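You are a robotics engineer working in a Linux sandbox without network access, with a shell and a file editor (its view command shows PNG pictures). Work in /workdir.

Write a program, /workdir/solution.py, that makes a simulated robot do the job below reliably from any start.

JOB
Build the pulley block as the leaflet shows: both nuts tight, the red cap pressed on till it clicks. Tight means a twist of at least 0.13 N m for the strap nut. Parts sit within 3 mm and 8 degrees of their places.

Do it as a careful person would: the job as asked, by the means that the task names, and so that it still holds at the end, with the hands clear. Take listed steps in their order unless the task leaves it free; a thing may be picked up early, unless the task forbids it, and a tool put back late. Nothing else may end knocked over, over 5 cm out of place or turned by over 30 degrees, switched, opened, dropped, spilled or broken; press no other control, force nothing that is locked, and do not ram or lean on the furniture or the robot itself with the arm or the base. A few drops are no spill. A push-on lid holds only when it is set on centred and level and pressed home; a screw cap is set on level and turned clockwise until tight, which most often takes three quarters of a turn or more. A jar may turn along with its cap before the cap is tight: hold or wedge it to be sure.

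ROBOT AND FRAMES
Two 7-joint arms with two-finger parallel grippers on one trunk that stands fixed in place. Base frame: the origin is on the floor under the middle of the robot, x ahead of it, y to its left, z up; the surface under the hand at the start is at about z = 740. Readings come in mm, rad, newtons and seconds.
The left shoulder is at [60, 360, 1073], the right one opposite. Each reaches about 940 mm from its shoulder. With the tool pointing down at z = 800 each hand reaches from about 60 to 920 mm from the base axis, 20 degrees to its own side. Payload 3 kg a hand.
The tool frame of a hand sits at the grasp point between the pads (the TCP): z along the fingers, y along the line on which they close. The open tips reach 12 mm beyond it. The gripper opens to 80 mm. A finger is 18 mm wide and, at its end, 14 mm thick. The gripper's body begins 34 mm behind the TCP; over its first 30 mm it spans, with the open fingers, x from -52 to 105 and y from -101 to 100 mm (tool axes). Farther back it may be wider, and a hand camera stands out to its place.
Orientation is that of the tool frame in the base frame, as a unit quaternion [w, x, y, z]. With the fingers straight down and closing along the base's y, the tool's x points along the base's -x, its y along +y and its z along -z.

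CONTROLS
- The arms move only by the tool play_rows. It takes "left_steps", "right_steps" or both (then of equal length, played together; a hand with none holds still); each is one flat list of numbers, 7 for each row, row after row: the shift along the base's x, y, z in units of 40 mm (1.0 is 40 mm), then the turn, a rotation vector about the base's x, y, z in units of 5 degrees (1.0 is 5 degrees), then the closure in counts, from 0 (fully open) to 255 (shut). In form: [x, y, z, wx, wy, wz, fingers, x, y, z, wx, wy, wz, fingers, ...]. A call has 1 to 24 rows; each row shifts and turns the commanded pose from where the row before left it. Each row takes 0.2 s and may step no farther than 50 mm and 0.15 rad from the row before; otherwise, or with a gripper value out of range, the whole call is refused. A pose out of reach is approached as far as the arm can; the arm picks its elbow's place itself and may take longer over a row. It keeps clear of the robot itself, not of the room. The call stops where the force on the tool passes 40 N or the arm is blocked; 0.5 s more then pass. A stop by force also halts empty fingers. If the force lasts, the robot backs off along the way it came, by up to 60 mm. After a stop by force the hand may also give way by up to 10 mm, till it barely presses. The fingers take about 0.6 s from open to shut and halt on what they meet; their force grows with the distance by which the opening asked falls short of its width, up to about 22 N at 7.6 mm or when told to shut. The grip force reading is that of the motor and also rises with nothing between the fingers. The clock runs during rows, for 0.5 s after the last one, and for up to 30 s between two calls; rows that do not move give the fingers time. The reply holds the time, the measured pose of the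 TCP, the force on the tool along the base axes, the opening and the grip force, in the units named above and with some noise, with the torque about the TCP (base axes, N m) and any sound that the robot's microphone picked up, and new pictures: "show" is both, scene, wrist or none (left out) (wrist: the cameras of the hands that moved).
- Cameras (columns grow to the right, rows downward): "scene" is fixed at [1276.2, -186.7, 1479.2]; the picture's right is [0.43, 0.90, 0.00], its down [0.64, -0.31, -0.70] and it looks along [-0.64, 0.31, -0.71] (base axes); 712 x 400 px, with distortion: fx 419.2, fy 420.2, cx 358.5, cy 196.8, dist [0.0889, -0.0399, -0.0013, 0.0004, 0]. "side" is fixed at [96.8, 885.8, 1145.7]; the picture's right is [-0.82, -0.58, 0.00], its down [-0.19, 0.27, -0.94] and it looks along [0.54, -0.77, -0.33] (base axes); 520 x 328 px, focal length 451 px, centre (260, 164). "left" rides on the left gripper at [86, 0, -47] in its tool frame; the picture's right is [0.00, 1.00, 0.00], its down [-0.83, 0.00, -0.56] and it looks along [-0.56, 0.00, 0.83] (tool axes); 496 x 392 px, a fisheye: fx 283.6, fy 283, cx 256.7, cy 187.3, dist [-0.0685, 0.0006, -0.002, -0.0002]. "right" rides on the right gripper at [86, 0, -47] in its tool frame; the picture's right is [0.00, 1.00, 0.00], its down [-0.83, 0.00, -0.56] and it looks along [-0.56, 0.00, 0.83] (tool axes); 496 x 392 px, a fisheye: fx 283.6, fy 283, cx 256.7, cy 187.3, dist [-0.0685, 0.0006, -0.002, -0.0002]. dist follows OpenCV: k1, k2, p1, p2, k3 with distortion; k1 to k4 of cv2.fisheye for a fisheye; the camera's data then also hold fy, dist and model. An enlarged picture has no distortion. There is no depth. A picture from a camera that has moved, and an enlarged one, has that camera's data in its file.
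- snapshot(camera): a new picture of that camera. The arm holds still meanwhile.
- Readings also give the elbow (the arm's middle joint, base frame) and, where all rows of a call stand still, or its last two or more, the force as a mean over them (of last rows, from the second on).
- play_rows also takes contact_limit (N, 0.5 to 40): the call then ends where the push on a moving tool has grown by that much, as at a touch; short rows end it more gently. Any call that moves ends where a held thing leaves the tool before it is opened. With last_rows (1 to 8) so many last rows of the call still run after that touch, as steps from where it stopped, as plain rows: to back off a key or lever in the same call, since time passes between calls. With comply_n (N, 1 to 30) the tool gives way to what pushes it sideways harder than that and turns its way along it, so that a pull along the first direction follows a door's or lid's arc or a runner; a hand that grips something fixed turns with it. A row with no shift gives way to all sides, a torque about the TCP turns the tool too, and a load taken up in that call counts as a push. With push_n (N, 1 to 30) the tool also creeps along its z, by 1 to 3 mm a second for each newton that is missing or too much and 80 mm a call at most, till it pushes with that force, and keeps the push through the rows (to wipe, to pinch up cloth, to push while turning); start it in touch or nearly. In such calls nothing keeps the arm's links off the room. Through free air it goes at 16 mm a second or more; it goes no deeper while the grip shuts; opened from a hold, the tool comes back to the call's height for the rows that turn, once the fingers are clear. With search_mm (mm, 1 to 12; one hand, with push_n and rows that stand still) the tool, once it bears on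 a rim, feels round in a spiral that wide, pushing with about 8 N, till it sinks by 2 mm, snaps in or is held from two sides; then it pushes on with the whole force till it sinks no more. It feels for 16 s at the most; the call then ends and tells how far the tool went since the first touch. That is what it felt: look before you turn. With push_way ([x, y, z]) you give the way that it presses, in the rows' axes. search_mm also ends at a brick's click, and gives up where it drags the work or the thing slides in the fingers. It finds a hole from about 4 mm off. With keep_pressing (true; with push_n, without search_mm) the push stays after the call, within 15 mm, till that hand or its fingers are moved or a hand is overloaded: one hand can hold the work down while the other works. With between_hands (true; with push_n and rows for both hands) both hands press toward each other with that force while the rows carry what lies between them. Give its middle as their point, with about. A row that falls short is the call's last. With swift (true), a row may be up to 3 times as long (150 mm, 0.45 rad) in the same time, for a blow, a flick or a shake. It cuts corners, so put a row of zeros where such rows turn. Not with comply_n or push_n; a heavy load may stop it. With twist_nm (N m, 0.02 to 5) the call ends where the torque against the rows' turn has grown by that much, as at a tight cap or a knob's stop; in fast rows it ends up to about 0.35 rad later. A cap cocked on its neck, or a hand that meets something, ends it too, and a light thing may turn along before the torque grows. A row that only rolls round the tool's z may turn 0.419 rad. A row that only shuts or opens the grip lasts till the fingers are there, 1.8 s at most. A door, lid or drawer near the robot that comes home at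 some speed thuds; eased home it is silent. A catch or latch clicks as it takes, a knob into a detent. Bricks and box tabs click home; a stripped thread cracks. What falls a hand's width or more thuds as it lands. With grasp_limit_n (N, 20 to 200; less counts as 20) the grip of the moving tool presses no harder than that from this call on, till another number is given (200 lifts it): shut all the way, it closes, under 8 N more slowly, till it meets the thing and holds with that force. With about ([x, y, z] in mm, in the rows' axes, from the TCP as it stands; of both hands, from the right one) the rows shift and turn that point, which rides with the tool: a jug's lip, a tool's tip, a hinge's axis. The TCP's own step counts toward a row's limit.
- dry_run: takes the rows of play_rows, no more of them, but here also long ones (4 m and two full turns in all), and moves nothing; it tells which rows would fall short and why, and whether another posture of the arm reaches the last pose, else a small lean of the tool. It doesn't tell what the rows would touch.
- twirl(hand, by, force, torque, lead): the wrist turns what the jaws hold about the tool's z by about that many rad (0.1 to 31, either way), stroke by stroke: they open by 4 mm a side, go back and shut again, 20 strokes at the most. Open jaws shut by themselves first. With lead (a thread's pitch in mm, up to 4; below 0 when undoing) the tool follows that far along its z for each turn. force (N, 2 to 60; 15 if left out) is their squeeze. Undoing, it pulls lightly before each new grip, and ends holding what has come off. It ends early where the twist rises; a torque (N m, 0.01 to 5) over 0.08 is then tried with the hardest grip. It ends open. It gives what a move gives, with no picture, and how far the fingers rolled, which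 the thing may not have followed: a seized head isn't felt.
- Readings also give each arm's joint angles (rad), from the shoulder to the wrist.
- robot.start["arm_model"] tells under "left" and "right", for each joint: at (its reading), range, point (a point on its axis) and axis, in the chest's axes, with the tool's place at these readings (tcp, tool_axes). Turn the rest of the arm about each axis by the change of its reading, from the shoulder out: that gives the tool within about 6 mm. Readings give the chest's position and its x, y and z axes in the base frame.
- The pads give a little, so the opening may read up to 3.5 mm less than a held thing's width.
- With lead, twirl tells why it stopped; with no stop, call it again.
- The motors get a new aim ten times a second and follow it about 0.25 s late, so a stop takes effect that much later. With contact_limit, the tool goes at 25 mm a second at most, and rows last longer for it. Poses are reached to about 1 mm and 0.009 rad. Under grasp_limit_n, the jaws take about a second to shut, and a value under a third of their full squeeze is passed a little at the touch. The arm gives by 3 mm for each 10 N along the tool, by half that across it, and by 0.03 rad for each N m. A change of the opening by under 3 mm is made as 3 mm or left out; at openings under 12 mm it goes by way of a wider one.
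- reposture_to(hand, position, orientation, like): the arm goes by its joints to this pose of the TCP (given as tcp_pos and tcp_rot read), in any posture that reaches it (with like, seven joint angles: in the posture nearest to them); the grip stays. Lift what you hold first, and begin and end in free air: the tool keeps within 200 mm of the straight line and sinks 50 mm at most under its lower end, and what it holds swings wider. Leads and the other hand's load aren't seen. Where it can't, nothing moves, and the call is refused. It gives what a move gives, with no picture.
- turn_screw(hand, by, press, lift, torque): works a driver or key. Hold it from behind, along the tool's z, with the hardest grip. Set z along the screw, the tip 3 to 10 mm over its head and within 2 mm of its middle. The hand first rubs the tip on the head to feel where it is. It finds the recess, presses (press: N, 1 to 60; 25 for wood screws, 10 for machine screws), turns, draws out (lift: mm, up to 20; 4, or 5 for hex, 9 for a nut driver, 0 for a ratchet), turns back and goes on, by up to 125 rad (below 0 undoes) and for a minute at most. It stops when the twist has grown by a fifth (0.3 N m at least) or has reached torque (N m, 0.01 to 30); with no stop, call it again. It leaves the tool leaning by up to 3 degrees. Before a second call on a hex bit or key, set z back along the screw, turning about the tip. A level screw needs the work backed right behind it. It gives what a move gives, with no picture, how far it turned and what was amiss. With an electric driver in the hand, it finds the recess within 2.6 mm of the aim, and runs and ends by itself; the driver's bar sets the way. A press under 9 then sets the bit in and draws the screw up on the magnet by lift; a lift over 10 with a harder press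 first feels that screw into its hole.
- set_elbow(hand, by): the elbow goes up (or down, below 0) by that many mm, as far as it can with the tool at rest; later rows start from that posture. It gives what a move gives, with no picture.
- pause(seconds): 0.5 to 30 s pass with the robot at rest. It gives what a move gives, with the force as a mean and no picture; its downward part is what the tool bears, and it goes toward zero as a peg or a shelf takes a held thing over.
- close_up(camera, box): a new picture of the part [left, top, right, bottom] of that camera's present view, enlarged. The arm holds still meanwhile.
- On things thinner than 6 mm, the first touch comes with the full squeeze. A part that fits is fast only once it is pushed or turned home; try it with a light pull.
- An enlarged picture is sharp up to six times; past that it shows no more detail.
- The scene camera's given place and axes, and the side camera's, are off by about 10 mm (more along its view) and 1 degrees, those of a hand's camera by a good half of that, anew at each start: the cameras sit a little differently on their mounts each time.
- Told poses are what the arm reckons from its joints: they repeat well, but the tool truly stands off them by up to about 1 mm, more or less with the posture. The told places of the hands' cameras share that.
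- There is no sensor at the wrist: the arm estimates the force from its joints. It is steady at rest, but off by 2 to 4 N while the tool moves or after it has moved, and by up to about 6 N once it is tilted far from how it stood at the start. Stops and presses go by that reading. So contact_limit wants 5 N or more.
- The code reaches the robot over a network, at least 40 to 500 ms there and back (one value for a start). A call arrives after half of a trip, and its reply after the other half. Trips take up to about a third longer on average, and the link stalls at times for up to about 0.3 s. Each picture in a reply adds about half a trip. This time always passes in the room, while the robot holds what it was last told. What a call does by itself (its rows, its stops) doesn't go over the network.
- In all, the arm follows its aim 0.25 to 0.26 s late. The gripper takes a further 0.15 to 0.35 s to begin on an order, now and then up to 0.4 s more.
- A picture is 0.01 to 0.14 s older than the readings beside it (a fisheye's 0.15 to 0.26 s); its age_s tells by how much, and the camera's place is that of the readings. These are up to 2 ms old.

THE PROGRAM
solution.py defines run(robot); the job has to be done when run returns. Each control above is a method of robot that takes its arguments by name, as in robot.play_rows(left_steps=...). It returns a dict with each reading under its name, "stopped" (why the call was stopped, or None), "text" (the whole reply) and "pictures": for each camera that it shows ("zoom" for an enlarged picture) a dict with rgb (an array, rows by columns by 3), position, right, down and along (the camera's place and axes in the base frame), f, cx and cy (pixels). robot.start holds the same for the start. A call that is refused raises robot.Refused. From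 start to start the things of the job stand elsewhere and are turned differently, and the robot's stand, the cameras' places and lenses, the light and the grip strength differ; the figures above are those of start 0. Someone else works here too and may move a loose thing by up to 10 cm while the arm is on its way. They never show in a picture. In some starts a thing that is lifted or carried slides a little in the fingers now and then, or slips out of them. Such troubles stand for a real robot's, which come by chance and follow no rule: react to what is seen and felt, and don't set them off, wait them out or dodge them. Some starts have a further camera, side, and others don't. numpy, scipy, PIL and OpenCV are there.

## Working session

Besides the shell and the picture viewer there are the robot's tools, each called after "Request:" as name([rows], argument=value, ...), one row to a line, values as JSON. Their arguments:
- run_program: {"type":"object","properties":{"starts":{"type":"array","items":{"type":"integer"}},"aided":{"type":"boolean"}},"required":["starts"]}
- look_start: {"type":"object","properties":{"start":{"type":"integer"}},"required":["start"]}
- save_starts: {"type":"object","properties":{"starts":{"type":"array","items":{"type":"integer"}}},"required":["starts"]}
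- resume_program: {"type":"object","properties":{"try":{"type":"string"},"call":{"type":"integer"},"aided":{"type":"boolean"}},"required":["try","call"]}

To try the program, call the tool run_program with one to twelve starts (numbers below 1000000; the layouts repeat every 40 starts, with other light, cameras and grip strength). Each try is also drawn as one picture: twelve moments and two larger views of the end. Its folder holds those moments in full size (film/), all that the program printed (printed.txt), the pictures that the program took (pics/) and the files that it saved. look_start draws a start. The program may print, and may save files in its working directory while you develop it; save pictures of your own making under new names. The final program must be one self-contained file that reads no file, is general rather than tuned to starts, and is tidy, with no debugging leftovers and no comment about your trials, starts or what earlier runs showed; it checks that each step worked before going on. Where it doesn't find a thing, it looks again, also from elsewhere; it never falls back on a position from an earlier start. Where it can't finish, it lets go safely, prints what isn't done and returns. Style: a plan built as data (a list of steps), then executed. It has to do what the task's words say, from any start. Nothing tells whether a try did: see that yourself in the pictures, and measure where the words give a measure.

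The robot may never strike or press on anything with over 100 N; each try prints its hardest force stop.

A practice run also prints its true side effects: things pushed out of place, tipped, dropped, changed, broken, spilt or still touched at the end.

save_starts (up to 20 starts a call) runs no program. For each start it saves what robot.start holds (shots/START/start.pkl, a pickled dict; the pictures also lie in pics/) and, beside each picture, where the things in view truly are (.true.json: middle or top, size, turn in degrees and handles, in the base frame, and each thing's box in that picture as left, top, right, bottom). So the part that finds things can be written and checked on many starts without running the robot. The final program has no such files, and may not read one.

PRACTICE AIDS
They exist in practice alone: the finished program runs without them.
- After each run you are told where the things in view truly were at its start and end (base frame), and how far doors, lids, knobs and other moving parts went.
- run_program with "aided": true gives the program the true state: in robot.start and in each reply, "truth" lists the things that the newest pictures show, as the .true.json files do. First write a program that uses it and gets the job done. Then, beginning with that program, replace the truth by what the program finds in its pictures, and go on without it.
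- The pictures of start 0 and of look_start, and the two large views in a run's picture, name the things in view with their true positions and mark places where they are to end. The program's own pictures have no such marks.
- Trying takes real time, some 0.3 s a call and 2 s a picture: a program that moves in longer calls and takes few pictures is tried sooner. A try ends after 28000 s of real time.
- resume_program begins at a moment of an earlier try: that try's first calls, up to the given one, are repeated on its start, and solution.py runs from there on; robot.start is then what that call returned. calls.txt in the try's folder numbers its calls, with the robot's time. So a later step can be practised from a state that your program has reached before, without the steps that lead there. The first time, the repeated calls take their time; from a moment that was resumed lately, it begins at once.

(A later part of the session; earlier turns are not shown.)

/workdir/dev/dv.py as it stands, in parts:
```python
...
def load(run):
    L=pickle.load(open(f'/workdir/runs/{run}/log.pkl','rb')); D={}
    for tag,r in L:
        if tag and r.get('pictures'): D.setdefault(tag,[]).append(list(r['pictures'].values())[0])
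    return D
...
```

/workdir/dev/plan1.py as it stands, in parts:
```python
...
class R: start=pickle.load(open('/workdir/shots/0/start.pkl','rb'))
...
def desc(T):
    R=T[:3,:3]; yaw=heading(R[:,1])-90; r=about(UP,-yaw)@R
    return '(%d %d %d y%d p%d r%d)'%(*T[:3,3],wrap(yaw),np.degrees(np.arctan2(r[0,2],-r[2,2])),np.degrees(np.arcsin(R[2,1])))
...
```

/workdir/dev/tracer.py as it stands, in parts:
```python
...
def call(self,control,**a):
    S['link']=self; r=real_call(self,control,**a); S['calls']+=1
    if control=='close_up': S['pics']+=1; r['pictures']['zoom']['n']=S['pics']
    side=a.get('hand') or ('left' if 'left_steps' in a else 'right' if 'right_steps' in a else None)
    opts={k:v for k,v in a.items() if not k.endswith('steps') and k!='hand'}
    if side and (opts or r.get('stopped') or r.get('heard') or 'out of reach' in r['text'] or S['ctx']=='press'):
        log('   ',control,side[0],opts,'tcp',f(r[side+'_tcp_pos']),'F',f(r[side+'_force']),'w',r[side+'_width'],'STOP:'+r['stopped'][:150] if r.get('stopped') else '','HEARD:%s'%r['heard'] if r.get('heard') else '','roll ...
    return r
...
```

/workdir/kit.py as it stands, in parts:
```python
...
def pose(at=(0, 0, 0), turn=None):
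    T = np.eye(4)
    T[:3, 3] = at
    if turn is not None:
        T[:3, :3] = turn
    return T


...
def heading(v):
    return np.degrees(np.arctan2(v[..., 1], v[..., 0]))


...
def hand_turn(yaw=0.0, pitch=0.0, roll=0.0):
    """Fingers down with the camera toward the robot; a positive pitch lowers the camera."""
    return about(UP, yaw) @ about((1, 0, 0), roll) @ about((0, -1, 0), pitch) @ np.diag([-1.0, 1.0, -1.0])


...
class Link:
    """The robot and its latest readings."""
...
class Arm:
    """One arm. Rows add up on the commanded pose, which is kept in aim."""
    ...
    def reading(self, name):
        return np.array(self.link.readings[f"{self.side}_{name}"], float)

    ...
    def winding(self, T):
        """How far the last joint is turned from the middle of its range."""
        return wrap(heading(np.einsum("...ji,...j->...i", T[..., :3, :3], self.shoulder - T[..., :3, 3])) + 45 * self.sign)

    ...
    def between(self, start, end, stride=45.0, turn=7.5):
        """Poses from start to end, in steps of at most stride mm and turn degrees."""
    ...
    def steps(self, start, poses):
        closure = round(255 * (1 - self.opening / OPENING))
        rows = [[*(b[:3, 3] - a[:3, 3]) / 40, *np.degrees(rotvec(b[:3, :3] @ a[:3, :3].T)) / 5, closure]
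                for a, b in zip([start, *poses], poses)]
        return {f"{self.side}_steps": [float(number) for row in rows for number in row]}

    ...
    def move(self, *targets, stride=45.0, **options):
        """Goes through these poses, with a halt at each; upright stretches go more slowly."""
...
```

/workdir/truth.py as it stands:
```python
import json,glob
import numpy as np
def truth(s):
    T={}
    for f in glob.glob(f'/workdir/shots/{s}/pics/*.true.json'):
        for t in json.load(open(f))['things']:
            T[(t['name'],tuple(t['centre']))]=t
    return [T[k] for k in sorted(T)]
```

```bash
cd /workdir && cut -c1-210 runs/020_start0/trace.txt
```

```text
  13   21.2 mount sup 0.64 [716.1 100.2 747.7] 90.0 [-0.1 -3.8 6.3]
  26   49.4 mount sup 0.65 [714.2 101.1 749.4] 90.1 [4.6 2.4 -0.7]
  69  110.6      seen small eye 0.32 [567 422 754] tilt 10 pic 30
  69  110.6      seen large eye 0.45 [589 388 758] tilt 1 pic 30
  69  110.6      seen bush 0.81 [558 258 753] tilt 1 pic 25
  69  110.6      seen small eye 0.75 [625 130 753] tilt 12 pic 24
  69  110.6      seen spacer 0.66 [698 475 749] tilt 89 pic 29
  69  110.6      seen bush 0.81 [852 267 753] tilt 1 pic 27
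  69  110.6      seen strap 0.33 [561 391 752] tilt 20 pic 30
  69  110.6      seen nut 0.75 [777 135 756] tilt 3 pic 23
  69  110.6      seen nut 0.73 [891 -189 749] tilt 3 pic 16
  69  110.6      seen sheave 0.72 [597 465 753] tilt 13 pic 30
  69  110.6      seen sheave 0.72 [597 465 753] tilt 13 pic 30
  69  110.6      seen bush 0.81 [627 261 755] tilt 2 pic 25
  69  110.6      seen washer 0.81 [569 145 749] tilt 1 pic 24
  69  110.6      seen cap 0.78 [863 -72 755] tilt 0 pic 21
  69  110.6      seen cheek 0.75 [820 -166 761] tilt 1 pic 16
  69  110.6      seen large eye 0.70 [605 64 753] tilt 7 pic 24
  69  110.6      seen cap 0.07 [555 -236 759] tilt 91 pic 18
  69  110.6      seen nut 0.53 [918 89 751] tilt 92 pic 22
  69  110.6      seen spacer 0.28 [556 -244 759] tilt 92 pic 13
  69  110.6      seen cap 0.10 [855 -243 758] tilt 92 pic 15
  69  110.6      seen bush 0.46 [858 452 755] tilt 84 pic 28
  69  110.6      seen cheek 0.23 [899 -147 743] tilt 9 pic 16
  69  110.6      seen bush 0.49 [922 312 749] tilt 88 pic 27
  69  110.6      seen spacer 0.81 [611 393 756] tilt 1 pic 30
  69  110.6      seen bush 0.19 [919 -111 748] tilt 95 pic 21
  69  110.6      seen spacer 0.84 [618 344 756] tilt 1 pic 30
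  69  110.6      seen small eye 0.59 [778 312 755] tilt 8 pic 10
  69  110.6      seen cheek 0.78 [715 -166 760] tilt 1 pic 17
  69  110.6      seen nut 0.48 [884 310 752] tilt 91 pic 10
  69  110.6      seen strap 0.10 [895 -184 741] tilt 10 pic 14
  69  110.6      seen strap 0.82 [825 100 758] tilt 0 pic 22
  69  110.6      seen spacer 0.85 [776 304 756] tilt 1 pic 26
  69  110.6      seen bush 0.26 [858 -251 756] tilt 94 pic 16
  69  110.6      seen sheave 0.74 [750 486 746] tilt 1 pic 32
  69  110.6      seen strap 0.57 [1172 384 744] tilt 11 pic 10
  69  110.6      seen nut 0.19 [918 113 750] tilt 92 pic 7
  69  110.6      seen sheave 0.79 [735 377 755] tilt 1 pic 29
  69  110.6      seen strap 0.29 [914 -59 739] tilt 6 pic 4
  69  110.6      seen large eye 0.43 [595 346 758] tilt 1 pic 25
  69  110.6      seen cap 0.13 [750 -248 749] tilt 92 pic 14
  69  110.6      seen sheave 0.74 [749 486 746] tilt 1 pic 32
  69  110.6      seen sheave 0.72 [749 486 746] tilt 0 pic 29
  69  110.6      seen cheek 0.77 [610 -167 760] tilt 1 pic 18
  69  110.6 survey done; missing {} cpu 69
  71  144.5      fit examine strap pic 34 sup 0.80 d [0.6 -0.2 -0.3] rot [0.5 0.6 0.2]
  77  156.0     play_rows l {'contact_limit': 7.0} tcp [826.3 102.0 764.4] F [-0.8 0.6 2.2] w 31.3    
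  78  157.4   fetch strap l (826 101 764 y-89 p11 r0)->(623 -64 763 y0 p11 r0) drop 6 cost 43 RELAY w 21.8
  79  158.8     play_rows l {} tcp [826.1 101.7 839.9] F [0.8 -0.8 1.4] w 0.0 STOP:stopped in row 4 (left hand): the held thing left the tool; the commanded pose is now the measured one   
  79  158.8 LOST in check_hold [826 100 834]
  81  163.0      seen strap 0.37 [905 57 747] tilt 5 pic 35
  81  163.0      seen strap 0.84 [827 99 758] tilt 0 pic 35
  81  163.0 survey done; missing {} cpu 78
  81  163.0 STEP 0 bush cpu 78
  83  170.7      fit examine bush pic 36 sup 0.74 d [0.8 0.5 -0.5] rot [0.4 0.2 -1.7]
  89  180.0     play_rows l {'contact_limit': 7.0} tcp [557.1 258.7 762.6] F [1.4 -1.9 2.1] w 25.0    
  90  181.3   fetch bush l (556 258 763 y-59 p0 r0)->(714 101 812 y-59 p0 r0) drop 39 cost 4 w 15.3
  91  182.9     play_rows l {} tcp [556.6 257.9 865.3] F [0.4 -0.4 -0.9] w 0.0 STOP:stopped in row 5 (left hand): the held thing left the tool; the commanded pose is now the measured one   
  91  182.9 LOST in check_hold [556 258 859]
  93  185.7      seen bush 0.60 [528 232 748] tilt 90 pic 37
  93  185.7 survey done; missing {} cpu 81
  95  191.1      fit examine bush pic 38 sup 0.75 d [0.8 0.1 -0.6] rot [0.5 0.1 2.2]
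 101  200.4     play_rows l {'contact_limit': 7.0} tcp [626.0 261.5 762.4] F [1.2 -0.6 0.2] w 25.0    
 102  201.6   fetch bush l (626 261 763 y-59 p0 r0)->(714 101 812 y-59 p0 r0) drop 39 cost 4 w 15.5
 104  205.2      fit load bush pic 39 sup 0.80 d [-0.8 -0.4 -0.6] rot [0.4 -0.1 -0.0]
 105  205.2      fit pins PINS pic 40 sup 0.59 d [2.0 -0.8 -1.1] rot [-0.0 -0.1 -0.2]
 105  205.2      base [716.2 100.3 747.9] 89.9
 108  212.6     play_rows l {'contact_limit': 7.0} tcp [716.2 100.9 812.0] F [0.6 -0.2 2.4] w 15.5    
 108  212.6   bring True bottom 50.1 lat [-0.5 0.0]
 111  218.4      fit inspect bush pic 41 sup 0.64 d [-1.0 -0.4 0.7] rot [-0.1 0.1 0.0]
 111  218.4   SEAT bush [-0.4 1.0 0.7] tilt 0.1 yaw 0.0
 111  218.4 STEP 1 sheave cpu 82
 113  223.6      fit examine sheave pic 42 sup 0.80 d [0.7 -0.6 -0.9] rot [0.1 -0.1 -0.1]
 116  229.6     play_rows l {'contact_limit': 7.0} tcp [735.4 376.9 763.2] F [-0.4 -0.2 1.6] w 65.5    
 117  231.6   fetch sheave l (735 377 762 y-45 p0 r0)->(716 100 811 y-60 p0 r0) drop 40 cost 4 w 55.3
 119  235.4      fit load sheave pic 43 sup 0.65 d [0.5 -0.2 -1.4] rot [0.0 -0.1 0.1]
 120  235.4      fit pins PINS pic 44 sup 0.56 d [-0.1 -0.5 -0.6] rot [-0.0 -0.1 0.1]
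 120  235.4      base [716.2 99.8 747.3] 90.0
 126  246.4     play_rows l {'contact_limit': 7.0} tcp [715.4 100.2 811.8] F [1.3 -2.2 1.8] w 55.3    
 126  246.4   bring True bottom 48.8 lat [-0.2 0.6]
 129  250.5      fit inspect sheave pic 45 sup 0.82 d [-0.2 0.2 1.4] rot [0.0 -0.1 -0.0]
 129  250.5   SEAT sheave [0.2 0.2 1.4] tilt 0.1 yaw -0.0
 129  250.5 STEP 2 spacer cpu 84
 131  255.7      fit examine spacer pic 46 sup 0.77 d [0.6 -0.5 -0.2] rot [0.6 0.3 -0.1]
 135  262.7     play_rows l {'contact_limit': 7.0} tcp [617.9 343.7 764.3] F [1.0 -1.3 1.9] w 27.4    
 136  264.0   fetch spacer l (617 343 763 y-45 p0 r0)->(716 143 810 y-60 p0 r0) drop 38 cost 4 w 17.2
 138  267.6      fit load spacer pic 47 sup 0.85 d [0.8 0.7 -0.3] rot [-0.2 0.8 -0.0]
 139  267.6      fit pins PINS pic 48 sup 0.64 d [0.1 -0.2 -0.1] rot [-0.1 -0.1 0.0]
 139  267.6      base [716.4 99.5 747.2] 90.0
 142  275.1     play_rows l {'contact_limit': 7.0} tcp [715.7 142.6 810.3] F [-1.5 -0.9 3.3] w 17.2    
 142  275.1   bring True bottom 47.4 lat [-0.4 -0.2]
 145  279.5      fit inspect spacer pic 49 sup 0.69 d [0.4 0.1 2.2] rot [0.2 0.3 0.6]
 145  279.5   SEAT spacer [0.2 -0.3 2.2] tilt 0.3 yaw 0.6
 145  279.5 STEP 3 spacer cpu 86
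 147  284.2      fit examine spacer pic 50 sup 0.78 d [0.5 -0.2 -0.1] rot [0.4 0.1 -1.1]
 152  292.1     play_rows l {'contact_limit': 7.0} tcp [611.6 392.7 763.1] F [-0.6 -0.8 2.8] w 27.0    
 153  293.5   fetch spacer l (611 392 763 y-45 p0 r0)->(716 55 810 y-74 p0 r0) drop 38 cost 4 w 17.3
 155  297.6      fit load spacer pic 51 sup 0.88 d [0.4 0.2 -0.4] rot [0.1 0.2 -0.0]
 156  297.6      fit pins PINS pic 52 sup 0.66 d [-0.1 -0.3 0.8] rot [0.0 -0.1 -0.4]
 156  297.6      base [716.3 99.3 748.0] 89.6
 162  308.6     play_rows l {'contact_limit': 7.0} tcp [715.7 54.7 811.3] F [-1.5 -0.5 2.5] w 17.3    
 162  308.6   bring True bottom 48.8 lat [-0.4 -0.4]
 165  312.5      fit inspect spacer pic 53 sup 0.66 d [0.2 -0.4 1.1] rot [-0.0 0.2 -2.5]
 165  312.5   SEAT spacer [-0.4 -0.1 1.1] tilt 0.2 yaw -2.5
 165  312.5 STEP 4 cheek cpu 87
 167  317.3      fit examine cheek pic 54 sup 0.77 d [0.7 -1.4 -0.9] rot [-0.4 -0.2 -0.6]
 173  326.7     play_rows l {'contact_limit': 7.0} tcp [610.9 -168.0 765.9] F [-0.6 -0.2 2.3] w 67.3    
 174  328.6   fetch cheek l (610 -168 766 y-89 p0 r0)->(716 99 811 y-90 p0 r0) drop 28 cost 3 w 58.1
 175  330.5     play_rows l {} tcp [609.9 -168.8 851.6] F [0.5 -1.7 0.4] w 0.0 STOP:stopped in row 4 (left hand): the held thing left the tool; the commanded pose is now the measured one   
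 175  330.5 LOST in check_hold [610 -169 845]
 178  337.7      seen spacer 0.27 [555 -234 760] tilt 92 pic 55
 178  337.7      seen cheek 0.78 [610 -167 761] tilt 1 pic 55
 178  337.7 survey done; missing {} cpu 91
 181  348.2      fit examine cheek pic 56 sup 0.77 d [0.5 -2.0 -1.5] rot [-0.3 -0.3 -0.3]
 184  354.7     play_rows l {'contact_limit': 7.0} tcp [610.7 -169.1 766.7] F [-0.4 -2.0 2.4] w 68.5    
 185  356.6   fetch cheek l (610 -168 766 y-90 p0 r0)->(716 99 811 y-90 p0 r0) drop 28 cost 3 w 58.1
 187  360.8      fit load cheek pic 57 sup 0.68 d [0.5 -0.1 -0.4] rot [-0.2 0.2 -0.1]
 188  360.8      fit pins PINS pic 58 sup 0.52 d [-0.4 -0.6 -0.5] rot [-0.0 -0.0 0.7]
 188  360.8      base [715.9 98.7 747.5] 90.3
 191  368.1     play_rows l {'contact_limit': 7.0} tcp [715.5 98.4 811.5] F [1.3 0.2 2.7] w 58.1    
 191  368.1   bring True bottom 52.5 lat [0.1 -0.1]
 194  372.6      fit inspect cheek pic 59 sup 0.68 d [0.6 0.4 0.8] rot [-0.2 1.7 -0.1]
 194  372.6   SEAT cheek [0.4 -0.5 0.8] tilt 1.7 yaw -0.1
 194  372.6 STEP 5 bush cpu 93
 196  378.1      fit examine bush pic 60 sup 0.72 d [1.1 0.0 -0.6] rot [0.3 0.2 0.5]
 199  384.4     play_rows l {'contact_limit': 7.0} tcp [849.5 266.9 763.2] F [2.6 -1.0 1.5] w 25.5    
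 202  388.6   fetch FAILED
 204  391.3      fit examine bush pic 61 sup 0.08 d [1.0 -1.4 2.8] rot [-1.1 -0.4 0.3]
 204  391.3      fit examine bush pic 61 sup 0.09 d [2.4 -12.3 0.7] rot [-68.9 68.5 69.9]
 204  391.3 LOST in examine [851 267 756]
 206  393.2      seen spacer 0.22 [911 311 748] tilt 88 pic 62
 206  393.2      seen bush 0.67 [752 261 753] tilt 1 pic 62
 206  393.2 survey done; missing {} cpu 97
 208  398.9      fit examine bush pic 63 sup 0.78 d [1.0 -0.1 -0.7] rot [0.5 -0.0 -2.2]
 214  407.9     play_rows l {'contact_limit': 7.0} tcp [752.5 261.8 763.4] F [0.6 -1.0 1.9] w 25.0    
 215  409.3   fetch bush l (752 261 763 y-59 p0 r0)->(715 98 811 y-74 p0 r0) drop 17 cost 2 w 14.5
 217  412.5      fit load bush pic 64 sup 0.81 d [0.1 -0.2 -0.7] rot [0.3 0.3 -0.0]
 218  412.5      fit pins PINS pic 65 sup 0.63 d [0.1 -0.0 -0.2] rot [-0.0 -0.1 -0.2]
 218  412.5      base [716.1 98.6 747.3] 90.2
 223  422.2     play_rows l {'contact_limit': 7.0} tcp [715.6 98.6 811.0] F [-0.9 -0.7 1.6] w 14.5    
 223  422.2   bring True bottom 48.2 lat [-0.0 -0.1]
 226  426.4      fit inspect bush pic 66 sup 0.73 d [0.3 -0.0 0.8] rot [1.1 0.5 0.9]
 226  426.4   SEAT bush [0.1 -0.3 0.8] tilt 1.2 yaw 0.9
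 226  426.4 STEP 6 sheave cpu 98
 228  431.5      fit examine sheave pic 67 sup 0.83 d [1.1 -0.4 -1.0] rot [0.4 -0.4 0.6]
 231  437.9     play_rows l {'contact_limit': 7.0} tcp [598.0 465.9 759.4] F [1.3 -1.5 2.5] w 64.4    
 232  439.8   fetch sheave l (597 465 759 y-88 p6 r0)->(716 97 811 y-74 p-6 r0) drop 18 cost 3 w 53.7
 233  441.7     play_rows l {} tcp [597.7 465.9 884.2] F [0.8 -1.4 0.6] w 34.2 STOP:stopped in row 7 (left hand): the held thing left the tool; the commanded pose is now the measured one HEARD:thud  
 235  445.8 LOST in check_hold [774 114 888]
 237  449.0      seen strap 0.43 [903 100 745] tilt 11 pic 68
 239  454.7      seen spacer 0.43 [909 88 748] tilt 97 pic 69
 239  454.7      seen spacer 0.25 [874 118 761] tilt 93 pic 69
 239  454.7      seen bush 0.00 [892 86 749] tilt 91 pic 69
 239  454.7 survey done; missing {'sheave': 1} cpu 105
 247  470.0      seen spacer 0.28 [918 112 749] tilt 84 pic 72
 247  470.0      seen large eye 0.25 [930 67 746] tilt 13 pic 73
 247  470.0      seen spacer 0.24 [909 314 749] tilt 82 pic 73
 249  477.4      seen bush 0.30 [920 88 746] tilt 92 pic 74
 251  481.8      seen nut 0.63 [918 302 755] tilt 92 pic 75
 251  481.8      seen nut 0.16 [903 292 749] tilt 90 pic 75
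 251  481.8 survey done; missing {'sheave': 1} cpu 114
 253  489.1 survey done; missing {'sheave': 1} cpu 114
 256  496.9      fit examine sheave pic 77 sup 0.82 d [0.9 -1.3 -1.0] rot [-0.1 -0.2 -0.9]
 262  506.4     play_rows l {'contact_limit': 7.0} tcp [750.4 488.0 753.8] F [-0.8 -0.3 1.7] w 64.9    
 263  508.3   fetch sheave l (750 488 753 y-105 p0 r0)->(714 101 811 y-59 p0 r0) drop 18 cost 4 w 54.7
 265  512.8      fit load sheave pic 78 sup 0.66 d [0.6 -0.1 -1.1] rot [-0.0 -0.3 0.2]
 266  512.8      fit pins PINS pic 79 sup 0.62 d [-0.0 -0.0 0.2] rot [-0.0 -0.0 -0.2]
 266  512.8      base [716.1 98.6 747.6] 89.9
 272  523.9     play_rows l {'contact_limit': 7.0} tcp [714.4 100.8 812.7] F [1.2 -1.0 0.9] w 54.7    
 272  523.9   bring True bottom 50.0 lat [0.3 -0.3]
 275  528.1      fit inspect sheave pic 80 sup 0.84 d [0.4 -0.4 0.6] rot [-0.1 0.0 -0.1]
 275  528.1   SEAT sheave [-0.4 -0.3 0.6] tilt 0.1 yaw -0.1
 275  528.1 STEP 7 small eye cpu 116
 277  533.1      fit examine small eye pic 81 sup 0.66 d [0.5 0.3 -1.6] rot [-4.9 0.9 -0.1]
 277  533.1      fit examine small eye pic 81 sup 0.66 d [0.5 0.3 -2.3] rot [16.8 -5.4 -173.2]
 283  543.4     play_rows l {'contact_limit': 7.0} tcp [635.8 131.6 764.4] F [-0.5 0.6 3.4] w 26.7    
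 284  544.8   fetch small eye l (635 131 765 y5 p4 r-4)->(716 141 810 y-90 p-6 r0) drop 16 cost 9 w 17.5
 286  549.8      fit load small eye pic 82 sup 0.72 d [0.1 -0.6 -1.3] rot [0.1 0.1 0.6]
 287  549.8      fit pins PINS pic 83 sup 0.51 d [-0.0 0.0 -0.3] rot [-0.0 -0.0 0.1]
 287  549.8      base [716.1 98.6 747.3] 90.1
 293  561.0     play_rows l {'contact_limit': 7.0} tcp [715.6 141.5 810.3] F [1.2 -1.6 1.2] w 17.3    
 293  561.0   bring True bottom 48.0 lat [-0.1 -0.6]
 296  565.2      fit inspect small eye pic 84 sup 0.74 d [-0.3 -0.1 0.5] rot [-6.1 0.1 2.3]
 296  565.2   SEAT small eye [-0.8 -0.2 2.0] tilt 6.1 yaw 2.3
```

View /workdir/runs/020_start0/fits0.jpg

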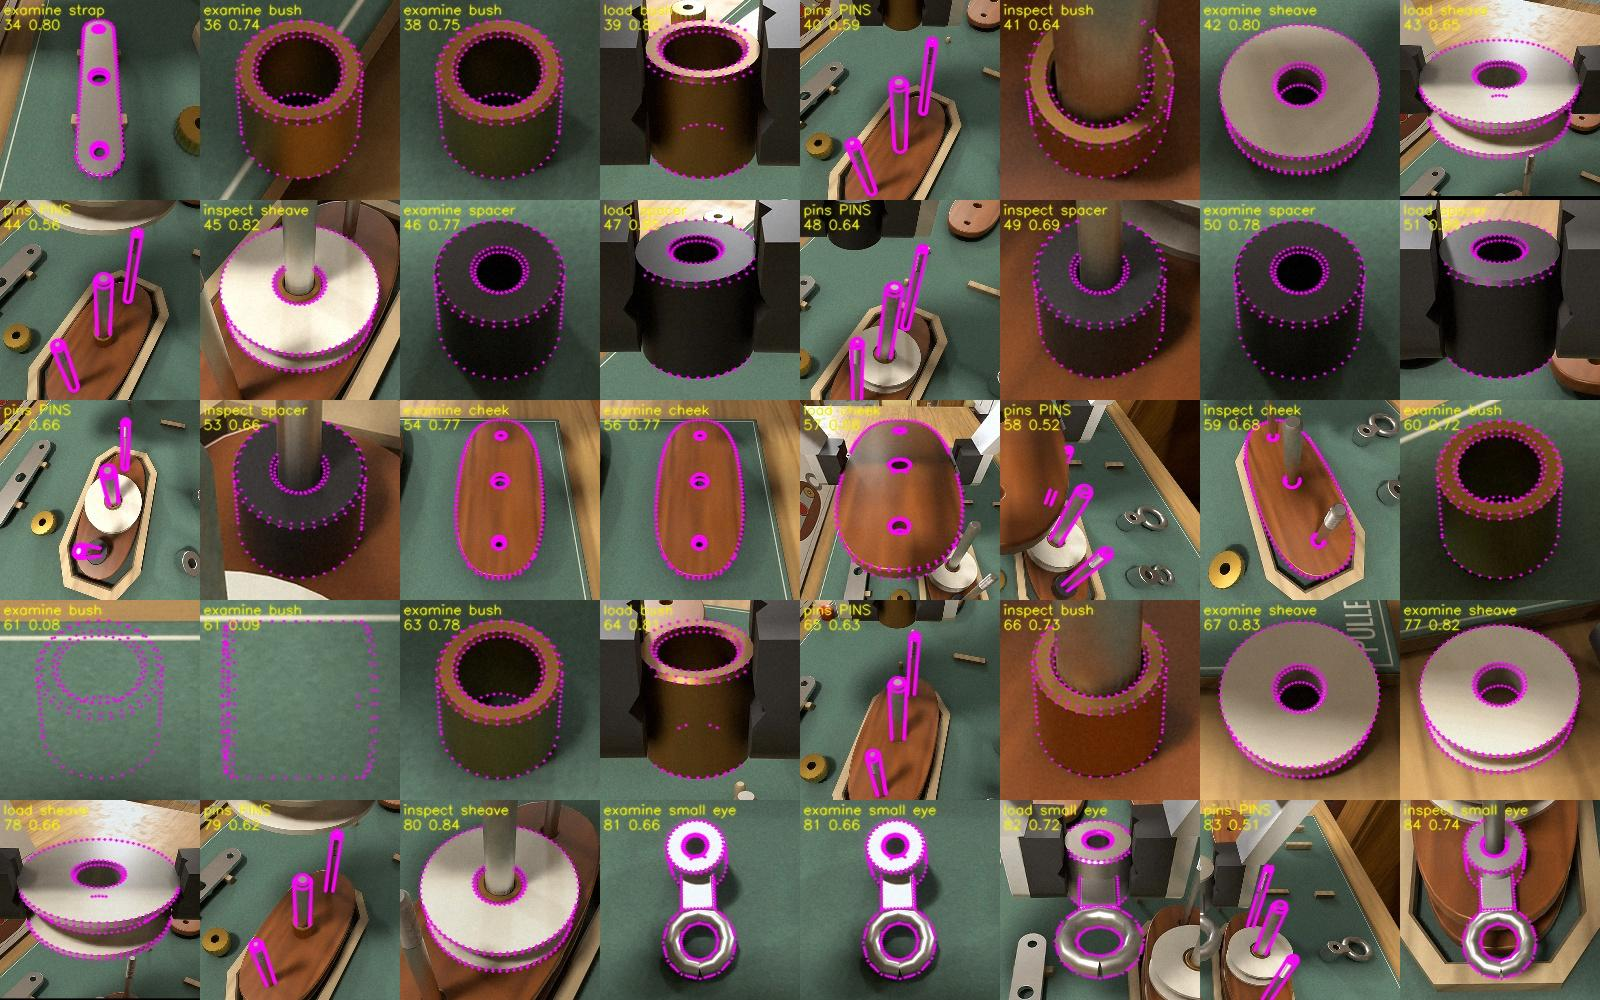

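```bash
cd /workdir && grep -v "seen\|  fit \|base \[" runs/020_start3/trace.txt | cut -c1-200; grep -h "fit load\|base \[" runs/020_start3/trace.txt | cut -c1-120; grep -l "left the tool" runs/*/printed.txt
```

```text
  13   18.4 mount sup 0.67 [614.5 50.2 750.3] 90.0 [-3.9 3.5 -7.3]
  26   42.6 mount sup 0.67 [614.7 50.1 749.3] 90.1 [-3.3 3.5 -0.7]
  69   90.9 survey done; missing {} cpu 63
  73  130.2     play_rows l {} tcp [725.5 34.6 820.1] F [0.1 0.7 -0.7] w 31.2    OUT OF REACH
  74  131.0     play_rows l {} tcp [725.5 35.8 813.3] F [0.2 -1.1 -1.4] w 31.2    OUT OF REACH
  75  131.8     play_rows l {} tcp [725.4 35.9 809.0] F [0.1 -0.1 0.0] w 31.2    OUT OF REACH
  76  132.6     play_rows l {} tcp [724.9 35.6 804.0] F [-0.2 0.1 -1.9] w 31.2    OUT OF REACH
  77  133.9     play_rows l {'contact_limit': 7.0} tcp [723.7 35.2 792.7] F [-0.5 0.1 -0.1] w 31.2    OUT OF REACH
  78  134.7     play_rows l {} tcp [723.7 35.2 792.8] F [-0.6 0.0 0.0] w 31.2    OUT OF REACH
  78  134.7   fetch FAILED
  86  158.9     play_rows r {'contact_limit': 7.0} tcp [724.6 30.1 769.9] F [0.7 -0.3 0.9] w 30.8    
  87  160.1   fetch strap r (724 30 770 y90 p0 r0)->(695 -44 761 y105 p0 r0) drop 1 cost 36 RELAY w 21.3
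  89  165.2     play_rows r {'contact_limit': 7.0} tcp [695.1 -44.6 761.7] F [0.9 -0.8 0.7] w 21.1    
  90  166.4 STEP 0 bush cpu 83
  99  182.1     play_rows l {'contact_limit': 7.0} tcp [645.8 205.2 763.0] F [0.0 0.0 -0.9] w 25.2    
 100  183.3   fetch bush l (645 205 763 y-59 p0 r0)->(614 50 812 y-74 p0 r0) drop 39 cost 4 w 15.1
 106  192.5     play_rows l {'contact_limit': 7.0} tcp [616.6 49.6 813.9] F [-0.4 -1.6 -0.2] w 15.1    
 106  192.5   bring True bottom 52.0 lat [0.5 0.2]
 109  197.1   SEAT bush [0.3 -0.3 1.2] tilt 0.5 yaw 0.8
 109  197.1 STEP 1 sheave cpu 85
 114  206.9     play_rows l {'contact_limit': 7.0} tcp [616.4 465.7 754.2] F [-1.5 -0.7 -1.7] w 65.1    
 115  208.6   fetch sheave l (616 465 754 y-30 p0 r0)->(615 50 814 y-75 p0 r0) drop 40 cost 4 w 54.9
 124  222.0     play_rows l {'contact_limit': 7.0} tcp [615.7 49.0 815.1] F [0.7 -0.6 -0.9] w 54.9    
 124  222.0   bring True bottom 52.3 lat [-0.0 -0.4]
 127  227.0   SEAT sheave [1.2 -0.5 1.1] tilt 0.5 yaw 0.4
 127  227.0 STEP 2 spacer cpu 86
 132  236.4     play_rows l {'contact_limit': 7.0} tcp [467.5 263.4 763.2] F [0.4 -0.6 -0.7] w 26.9    
 133  237.6   fetch spacer l (467 262 763 y-59 p0 r0)->(615 94 813 y-74 p0 r0) drop 38 cost 4 w 16.5
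 140  248.1     play_rows l {'contact_limit': 7.0} tcp [615.2 94.4 813.5] F [0.0 -0.2 0.1] w 16.4    
 140  248.1   bring True bottom 50.9 lat [0.1 -0.1]
 143  251.9   SEAT spacer [0.4 0.2 1.7] tilt 0.5 yaw 1.0
 143  251.9 STEP 3 spacer cpu 88
 151  263.7     play_rows l {'contact_limit': 7.0} tcp [753.0 332.0 763.0] F [-0.5 0.0 -0.2] w 26.5    
 152  264.9   fetch spacer l (753 332 763 y-45 p0 r0)->(615 6 813 y-74 p0 r0) drop 38 cost 4 w 16.2
 158  274.8     play_rows l {'contact_limit': 7.0} tcp [615.8 6.0 814.0] F [-0.8 -0.3 -1.6] w 16.2    
 158  274.8   bring True bottom 51.3 lat [0.4 -0.3]
 161  278.6   SEAT spacer [0.4 -0.4 1.1] tilt 0.4 yaw -1.7
 161  278.6 STEP 4 cheek cpu 90
 162  281.7     play_rows l {} tcp [580.9 -67.3 885.6] F [-0.4 -0.5 -1.3] w 26.2    OUT OF REACH
 165  285.0     play_rows l {} tcp [580.9 -68.4 885.3] F [-1.0 -0.4 -0.9] w 67.8    OUT OF REACH
 166  285.8     play_rows l {} tcp [581.0 -68.3 884.4] F [-0.7 -0.7 -0.7] w 67.8    OUT OF REACH
 167  286.5     play_rows l {} tcp [581.0 -68.3 884.4] F [-0.4 -0.7 -0.6] w 67.8    OUT OF REACH
 168  287.3     play_rows l {} tcp [581.2 -68.4 883.4] F [-0.1 -0.8 -0.2] w 67.8    OUT OF REACH
 169  288.3     play_rows l {'contact_limit': 7.0} tcp [580.0 -68.9 881.3] F [0.3 0.2 -1.1] w 67.8    OUT OF REACH
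 170  289.1     play_rows l {} tcp [579.5 -69.5 880.8] F [-0.4 -0.1 -1.6] w 67.8    OUT OF REACH
 170  289.1   fetch FAILED
 179  305.4     play_rows r {'contact_limit': 7.0} tcp [615.2 -218.3 766.3] F [0.9 0.5 2.5] w 68.2    
 180  306.9   fetch cheek r (614 -218 767 y89 p0 r1)->(614 50 814 y90 p0 r0) drop 28 cost 3 w 58.0
 189  319.6     play_rows r {'contact_limit': 7.0} tcp [614.6 49.5 814.0] F [0.0 0.2 2.4] w 58.0    
 189  319.6   bring True bottom 55.2 lat [-0.3 0.0]
 192  326.1   SEAT cheek [-0.2 -0.3 0.2] tilt 0.2 yaw -0.2
 192  326.1 STEP 5 bush cpu 94
 201  349.3     play_rows r {'contact_limit': 7.0} tcp [466.6 67.1 765.1] F [2.0 1.7 2.0] w 24.6    
 202  350.5   fetch bush r (465 66 763 y59 p0 r0)->(614 49 813 y75 p0 r0) drop 17 cost 2 w 14.4
 208  360.1     play_rows r {'contact_limit': 7.0} tcp [615.3 50.5 813.8] F [1.5 -0.3 1.2] w 14.4    
 208  360.1   bring True bottom 50.5 lat [0.1 -0.4]
 211  363.7   SEAT bush [-0.6 0.1 0.6] tilt 0.4 yaw -0.4
 211  363.7 STEP 6 sheave cpu 96
 217  375.9     play_rows l {'contact_limit': 7.0} tcp [472.9 328.4 763.3] F [0.2 0.6 0.1] w 64.7    
 218  377.5   fetch sheave l (472 328 763 y-45 p0 r0)->(614 49 813 y-74 p0 r0) drop 18 cost 2 w 55.0
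 224  387.6     play_rows l {'contact_limit': 7.0} tcp [615.4 50.1 814.2] F [0.5 -0.4 -0.7] w 55.0    
 224  387.6   bring True bottom 52.0 lat [0.5 0.4]
 227  392.6   SEAT sheave [0.6 -0.4 1.5] tilt 0.5 yaw -0.0
 227  392.6 STEP 7 small eye cpu 98
 232  401.4     play_rows l {'contact_limit': 7.0} tcp [525.9 62.9 765.1] F [-0.8 -0.9 -0.1] w 27.0    
 233  402.6   fetch small eye l (525 62 765 y-41 p5 r0)->(614 93 812 y-89 p-6 r0) drop 16 cost 7 w 17.1
 242  415.4     play_rows l {'contact_limit': 7.0} tcp [614.9 93.5 813.3] F [0.6 -0.7 -1.8] w 17.1    
 242  415.4   bring True bottom 50.9 lat [0.2 0.3]
 245  419.2   SEAT small eye [0.5 -0.4 1.8] tilt 2.7 yaw 2.0
 245  419.2 STEP 8 large eye cpu 100
 254  435.8     play_rows r {'contact_limit': 7.0} tcp [560.1 -68.2 766.0] F [-0.4 0.2 4.2] w 27.4    
 255  436.9   fetch large eye r (559 -68 765 y75 p-5 r0)->(614 6 812 y90 p-6 r0) drop 14 cost 6 w 17.1
 261  446.1     play_rows r {'contact_limit': 7.0} tcp [615.3 6.1 812.8] F [0.1 -0.4 0.5] w 17.1    
 261  446.1   bring True bottom 47.7 lat [0.2 0.2]
 264  449.9   SEAT large eye [-0.2 -0.4 1.5] tilt 6.2 yaw 1.6
 102  186.5      fit load bush pic 37 sup 0.88 d [0.1 1.1 2.3] rot [0.3 0.4 0.0]
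 103  186.5      base [615.5 50.5 750.1] 89.9
 117  213.0      fit load sheave pic 41 sup 0.72 d [-0.1 1.2 1.6] rot [-0.0 -0.1 0.1]
 118  213.0      base [615.2 50.6 750.3] 90.2
 135  241.0      fit load spacer pic 45 sup 0.88 d [-0.1 0.7 1.9] rot [0.2 -0.1 0.0]
 136  241.0      base [615.0 50.8 750.2] 90.1
 154  268.7      fit load spacer pic 49 sup 0.90 d [-1.0 0.5 1.9] rot [0.3 0.0 0.0]
 155  268.7      base [615.0 50.8 750.9] 90.0
 182  310.5      fit load cheek pic 54 sup 0.65 d [0.5 0.4 0.3] rot [-0.6 -1.4 0.1]
 183  310.5      base [614.7 50.0 749.3] 90.2
 204  353.9      fit load bush pic 59 sup 0.73 d [-0.0 -0.3 1.7] rot [-0.2 0.3 -0.0]
 205  353.9      base [614.7 50.0 749.4] 90.6
 220  381.4      fit load sheave pic 63 sup 0.72 d [-0.2 0.3 1.9] rot [0.3 -0.4 -0.1]
 221  381.4      base [614.6 50.1 750.0] 90.2
 235  406.2      fit load small eye pic 67 sup 0.73 d [-0.6 0.4 1.9] rot [0.7 0.5 1.6]
 236  406.2      base [614.7 50.2 749.9] 90.2
 257  439.5      fit load large eye pic 71 sup 0.62 d [0.3 0.8 0.9] rot [-0.3 -0.3 0.2]
 258  439.5      base [614.7 50.3 748.9] 90.2
```

```bash
cd /workdir && cat > solution.py <<'E'
import sys; sys.path[:0]=['/workdir','/workdir/dev']
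from dv import *
from plan1 import desc
def run(robot):
    S=pickle.load(open('/workdir/shots/3/start.pkl','rb'))
    for k in('arm_model','pictures'): robot.start[k]=S[k]
    for k in S: robot.start.setdefault(k,S[k])
    link=Link(robot); L=Arm(link,'left')
    r=link.call('pause',seconds=0.5); L.aim=L.tool
    print(r['text'][-900:]); print(np.array(S['arm_model']['left']['range']).T)
    print(desc(L.tool),L.winding(L.tool))
    for T in(pose((510,-218,880),hand_turn(-90)),pose((510,-218,880),hand_turn(-60)),pose((615,-218,880),hand_turn(-90))):
        print(link.call('dry_run',**L.steps(L.aim,L.between(L.aim,T)))['text'])
    r=L.move(pose((510,-218,880),hand_turn(-90))); print(r['text'])
E
```

```text
(no output)
```

Request:
resume_program(try="020_start3", call=161)

```text
start 3: the program ran to its end; ended at 281 s after 5 calls; force stops 0; side effects: none; picture: runs/021_start3/film.png
truly, at the start (base frame, mm): bronze bush middle [465.0, 67.0, 756.0], turned 30.0 degrees; white sheave middle [518.0, 416.0, 753.0], turned -49.0 degrees; black spacer middle [639.0, 428.0, 748.0], turned 3.0 degrees; black spacer middle [467.0, 263.0, 756.0], turned 0.0 degrees; teak cheek middle [510.0, -218.0, 760.0], turned -90.0 degrees; bronze bush middle [589.0, 174.0, 756.0], turned -117.0 degrees; white sheave middle [472.0, 328.0, 756.0], turned -104.0 degrees; small becket eye middle [514.0, 72.0, 755.0], turned 139.0 degrees; large head eye middle [554.0, -89.0, 756.0], turned -105.0 degrees; teak cheek middle [615.0, -218.0, 760.0], turned -90.0 degrees; bronze bush middle [644.0, 205.0, 756.0], turned -100.0 degrees; white sheave middle [615.0, 466.0, 747.0], turned -176.0 degrees; black spacer middle [568.0, 264.0, 756.0], turned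 175.0 degrees; black spacer middle [753.0, 332.0, 756.0], turned 63.0 degrees; teak cheek middle [720.0, -218.0, 760.0], turned -90.0 degrees; steel strap middle [725.0, 50.0, 759.0], turned -90.0 degrees
truly, at the end (base frame, mm): bronze bush middle [465.0, 67.0, 756.0], turned 30.0 degrees; white sheave middle [518.0, 416.0, 753.0], turned -49.0 degrees; black spacer middle [639.0, 428.0, 748.0], turned 3.0 degrees; black spacer middle [615.0, 94.0, 767.0], turned -14.0 degrees; teak cheek middle [510.0, -218.0, 760.0], turned -90.0 degrees; bronze bush middle [589.0, 174.0, 756.0], turned -117.0 degrees; white sheave middle [472.0, 328.0, 756.0], turned -104.0 degrees; small becket eye middle [514.0, 72.0, 755.0], turned 139.0 degrees; large head eye middle [554.0, -89.0, 756.0], turned -105.0 degrees; teak cheek middle [615.0, -218.0, 760.0], turned -90.0 degrees; bronze bush middle [615.0, 51.0, 767.0], turned -101.0 degrees; white sheave middle [615.0, 51.0, 767.0], turned 142.0 degrees; black spacer middle [568.0, 264.0, 756.0], turned 175.0 degrees; black spacer middle [615.0, 6.0, 767.0], turned 34.0 degrees; teak cheek middle [720.0, -218.0, 760.0], turned -90.0 degrees; steel strap middle [690.0, -25.0, 751.0], turned -75.0 degrees
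time_s: 279.8
left_tcp_pos: [615.7, 6.2, 871.7]
left_tcp_rot: [0.002, 0.608, 0.794, -0.002]
left_force: [0.2, -0.2, 0.3]
left_mean force: [0.25, 0.01, 0.2]
left_moment: [0.02, -0.11, -0.2]
left_width: 26.2
left_grip_force: 0.1
left_joint angles: [2.702, -1.354, -1.724, 1.689, -1.368, 1.391, -0.093]
left_elbow: [376.0, 419.0, 1129.0]
right_tcp_pos: [399.9, -500.5, 999.0]
right_tcp_rot: [-0.003, -0.002, 1.0, 0.001]
right_force: [-0.6, -0.3, -0.3]
right_mean force: [-0.53, -0.29, -0.3]
right_moment: [0.07, -0.26, 0.05]
right_width: 31.2
right_grip_force: 0.0
right_joint angles: [-0.843, -0.503, 0.464, 2.724, 0.279, 0.899, -0.613]
right_elbow: [29.0, -269.9, 1385.0]
chest position: [0.1, 0.1, 1073.0]
chest axes: [[1.0, 0.0, 0.0], [0.0, 1.0, 0.0], [0.0, 0.0, 1.0]]
[[-2.86 -1.73 -2.86  0.1  -2.86 -0.58 -3.65]
 [ 2.86  1.73  2.86  3.04  2.86  3.12  2.08]]
(615 6 871 y-74 p0 r0) 2.5338563280156166
left hand would fall short: row 3, 4, 5, 6 (row 3: joint 1 at its end (1 is at the shoulder); short by 42.0 mm and 0.052 rad; another posture of the arm reaches the last pose)
left hand would fall short: row 3, 4, 5, 6 (row 3: joint 1 at its end (1 is at the shoulder); short by 42.0 mm and 0.035 rad; another posture of the arm reaches the last pose)
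left hand would fall short: row 2, 3, 4, 5 (row 2: joint 1 at its end (1 is at the shoulder); short by 32.0 mm and 0.035 rad; another posture of the arm reaches the last pose)
time_s: 281.3
left_tcp_pos: [580.7, -67.9, 874.3]
left_tcp_rot: [-0.001, 0.642, 0.767, -0.002]
left_force: [0.0, -0.4, -1.9]
left_moment: [0.08, -0.09, -0.06]
left_width: 79.9
left_grip_force: 0.0
left_joint angles: [2.855, -1.522, -1.592, 1.609, -1.517, 1.546, -0.072]
left_elbow: [385.9, 370.1, 1086.9]
left hand out of reach, approached as far as the arm can: row 3 (row 3: joint 1 at its end (1 is at the shoulder); short by 42.0 mm and 0.052 rad)
right_tcp_pos: [399.7, -500.7, 999.1]
right_tcp_rot: [-0.002, -0.002, 1.0, 0.001]
right_force: [-0.1, 0.0, 1.1]
right_moment: [0.07, -0.21, 0.12]
right_width: 31.2
right_grip_force: 0.1
right_joint angles: [-0.843, -0.503, 0.464, 2.724, 0.279, 0.899, -0.614]
right_elbow: [29.0, -269.9, 1385.0]
left joints allow a turn about the tool's z of: [3.491, -2.094]
chest position: [0.1, 0.2, 1073.0]
chest axes: [[1.0, -0.0001, 0.0], [0.0001, 1.0, -0.0001], [0.0, 0.0001, 1.0]]
```

```bash
cd /workdir && cat > solution.py <<'E'
import sys; sys.path[:0]=['/workdir','/workdir/dev']
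from dv import *
from plan1 import desc
def run(robot):
    link=Link(robot); L=Arm(link,'left'); R=Arm(link,'right')
    def say(tag,r=None):
        t=link.readings['text']; i=t.find('out of reach')
        print(tag,'%.0f'%link.readings['time_s'],desc(L.tool),'w%.0f'%L.winding(L.tool),L.reading('joint angles'),L.reading('elbow').round(),t[i+45:i+130] if i>0 else '')
    def go(x,y,z,yaw,p=0): L.move(pose((x,y,z),hand_turn(yaw,p))); say('go')
    def rep(x,y,z,yaw,p=0):
        T=pose((x,y,z),hand_turn(yaw,p)); q=np.roll(Rotation.from_matrix(T[:3,:3]).as_quat(),1)
        like=[float(np.radians(heading(T[:3,3]-L.shoulder))),0.3,0,1.9,0,0.9,-0.785]
        try: link.call('reposture_to',hand='left',position=[x,y,z],orientation=[float(v) for v in q],like=like); L.aim=L.tool; say('rep')
        except robot.Refused as e: print('refused',e)
    R.move(R.home)
    go(615,50,900,-30); go(615,50,900,-100,30); go(615,50,900,40,30); go(615,50,900,20); go(400,500,1000,0); go(600,100,900,0); go(400,500,1000,0); go(430,450,900,0,10); go(430,50,900,0,10); go(720,50,900,0,10)
    go(725,35,880,60); go(725,35,880,80); go(725,35,880,90); go(725,35,880,-45); go(500,300,880,-45); go(615,50,880,-75)
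    link.call('set_elbow',hand='left',by=200); L.aim=L.tool; say('elbow')
    rep(615,50,950,-75); go(725,35,880,90); go(725,35,880,100);  go(725,35,880,0); rep(615,50,950,-75); rep(400,500,1000,0); rep(615,50,950,-75)
    go(615,-218,880,-90); go(615,-218,880,-180); go(615,-218,880,-230); go(615,50,880,-75); go(615,50,880,-90,45); go(615,50,880,-90,-45); go(615,50,880,-75)
E
```

```text
(no output)
```

Request:
run_program(starts=[3])

```text
start 3: the program ran to its end; ended at 86 s after 32 calls; force stops 0; side effects: none; picture: runs/022_start3/film.png
truly, at the start (base frame, mm): bronze bush middle [465.0, 67.0, 756.0], turned 30.0 degrees; white sheave middle [518.0, 416.0, 753.0], turned -49.0 degrees; black spacer middle [639.0, 428.0, 748.0], turned 3.0 degrees; black spacer middle [467.0, 263.0, 756.0], turned 0.0 degrees; teak cheek middle [510.0, -218.0, 760.0], turned -90.0 degrees; bronze bush middle [589.0, 174.0, 756.0], turned -117.0 degrees; white sheave middle [472.0, 328.0, 756.0], turned -104.0 degrees; small becket eye middle [514.0, 72.0, 755.0], turned 139.0 degrees; large head eye middle [554.0, -89.0, 756.0], turned -105.0 degrees; teak cheek middle [615.0, -218.0, 760.0], turned -90.0 degrees; bronze bush middle [644.0, 205.0, 756.0], turned -100.0 degrees; white sheave middle [615.0, 466.0, 747.0], turned -176.0 degrees; black spacer middle [568.0, 264.0, 756.0], turned 175.0 degrees; black spacer middle [753.0, 332.0, 756.0], turned 63.0 degrees; teak cheek middle [720.0, -218.0, 760.0], turned -90.0 degrees; steel strap middle [725.0, 50.0, 759.0], turned -90.0 degrees
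truly, at the end (base frame, mm): bronze bush middle [465.0, 67.0, 756.0], turned 30.0 degrees; white sheave middle [518.0, 416.0, 753.0], turned -49.0 degrees; black spacer middle [639.0, 428.0, 748.0], turned 3.0 degrees; black spacer middle [467.0, 263.0, 756.0], turned 0.0 degrees; teak cheek middle [510.0, -218.0, 760.0], turned -90.0 degrees; bronze bush middle [589.0, 174.0, 756.0], turned -117.0 degrees; white sheave middle [472.0, 328.0, 756.0], turned -104.0 degrees; small becket eye middle [514.0, 72.0, 755.0], turned 139.0 degrees; large head eye middle [554.0, -89.0, 756.0], turned -105.0 degrees; teak cheek middle [615.0, -218.0, 760.0], turned -90.0 degrees; bronze bush middle [644.0, 205.0, 756.0], turned -100.0 degrees; white sheave middle [615.0, 466.0, 747.0], turned -176.0 degrees; black spacer middle [568.0, 264.0, 756.0], turned 175.0 degrees; black spacer middle [753.0, 332.0, 756.0], turned 63.0 degrees; teak cheek middle [720.0, -218.0, 760.0], turned -90.0 degrees; steel strap middle [725.0, 50.0, 759.0], turned -90.0 degrees
.19] [ -25.  396. 1386.] 
go 26 (430 450 899 y0 p9 r0) w30 [ 0.14 -0.22 -0.45  2.89 -0.17  0.28 -0.14] [  70.  395. 1398.] 
go 28 (429 49 899 y0 p9 r0) w88 [ 0.42  0.07  0.27  2.54 -0.32  0.42  0.98] [ 144.  298. 1383.] 
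go 31 (720 50 899 y0 p10 r0) w72 [ 0.33  0.67  0.14  1.59 -0.25  0.74  0.61] [ 303.  264. 1269.] 
go 33 (725 34 879 y60 p0 r0) w131 [ 0.46  0.82 -0.    1.33  0.    0.99  1.5 ] [ 318.  234. 1229.] 
go 35 (725 34 879 y79 p0 r0) w151 [ 0.5   0.82 -0.07  1.33  0.06  0.99  1.82] [ 314.  227. 1229.] 
go 36 (725 35 879 y90 p0 r0) w161 [ 0.53  0.82 -0.1   1.34  0.08  0.99  1.98] [ 312.  223. 1229.] 
go 40 (724 35 879 y-45 p0 r0) w26 [ 0.24  0.84  0.3   1.34 -0.27  1.   -0.2 ] [ 334.  269. 1226.] 
go 43 (500 300 880 y-45 p0 r0) w8 [-0.24  0.06  0.37  2.59 -0.04  0.49 -0.62] [ 159.  354. 1384.] 
go 45 (615 49 880 y-74 p0 r0) w-1 [ 0.1   0.55  0.45  1.87 -0.33  0.79 -0.59] [ 285.  302. 1303.] 
elbow 46 (614 49 880 y-74 p0 r0) w-1 [ 0.28  0.52  0.24  1.88 -0.17  0.77 -0.69] [ 271.  278. 1308.] n: row 1
right_tcp_pos: [399.7, -500.4, 1000.2]
right_tcp_rot: [0.001, 0.002, 1.0, 0.
rep 47 (615 50 949 y-74 p0 r0) w-1 [ 0.06  0.44  0.5   1.85 -0.26  0.91 -0.64] [ 257.  309. 1328.] 
go 52 (725 34 879 y89 p0 r0) w161 [ 0.5   0.82 -0.07  1.34  0.07  0.99  1.99] [ 314.  227. 1229.] 
go 54 (724 33 879 y99 p0 r0) w171 [ 0.66  0.83 -0.28  1.34  0.25  1.    2.07] [ 301.  202. 1227.] 
go 57 (725 34 879 y0 p0 r0) w71 [ 0.43  0.81  0.03  1.34 -0.03  0.99  0.47] [ 319.  238. 1230.] 
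rep 60 (614 50 950 y-75 p0 r0) w-1 [ 0.06  0.44  0.5   1.85 -0.26  0.92 -0.64] [ 257.  309. 1328.] 
rep 62 (399 499 999 y0 p0 r0) w22 [ 0.06 -0.51 -0.46  2.73 -0.28  0.9  -0.17] [ -27.  402. 1385.] 
rep 65 (615 50 950 y-75 p0 r0) w-1 [ 0.05  0.44  0.5   1.85 -0.26  0.91 -0.64] [ 257.  310. 1328.] 
go 68 (615 -218 880 y-89 p0 r0) w1 [ 0.63  1.2   0.43  0.7  -0.42  1.3  -0.65] [ 299.  141. 1117.] 
go 71 (615 -218 879 y179 p0 r0) w-89 [ 0.59  1.23  0.57  0.69 -0.56  1.32 -2.19] [ 303.  145. 1113.] 
go 74 (615 -218 879 y129 p0 r0) w-139 [ 0.56  1.25  0.64  0.69 -0.62  1.33 -3.05] [ 304.  147. 1111.] 
go 78 (614 50 880 y-74 p0 r0) w-1 [ 0.2   0.53  0.33  1.87 -0.24  0.78 -0.65] [ 277.  288. 1306.] 
go 81 (615 50 879 y-90 p44 r0) w-37 [-0.55  0.82  1.    2.09  0.29  0.35 -1.64] [ 319.  436. 1257.] 
go 84 (615 50 880 y-90 p-44 r0) w-12 [ 0.59  0.81  0.13  1.38 -0.66  1.55 -0.64] [ 291.  192. 1232.] 
go 86 (615 49 880 y-75 p0 r0) w-1 [ 0.21  0.53  0.32  1.88 -0.23  0.77 -0.65] [ 276.  287. 1307.]
```

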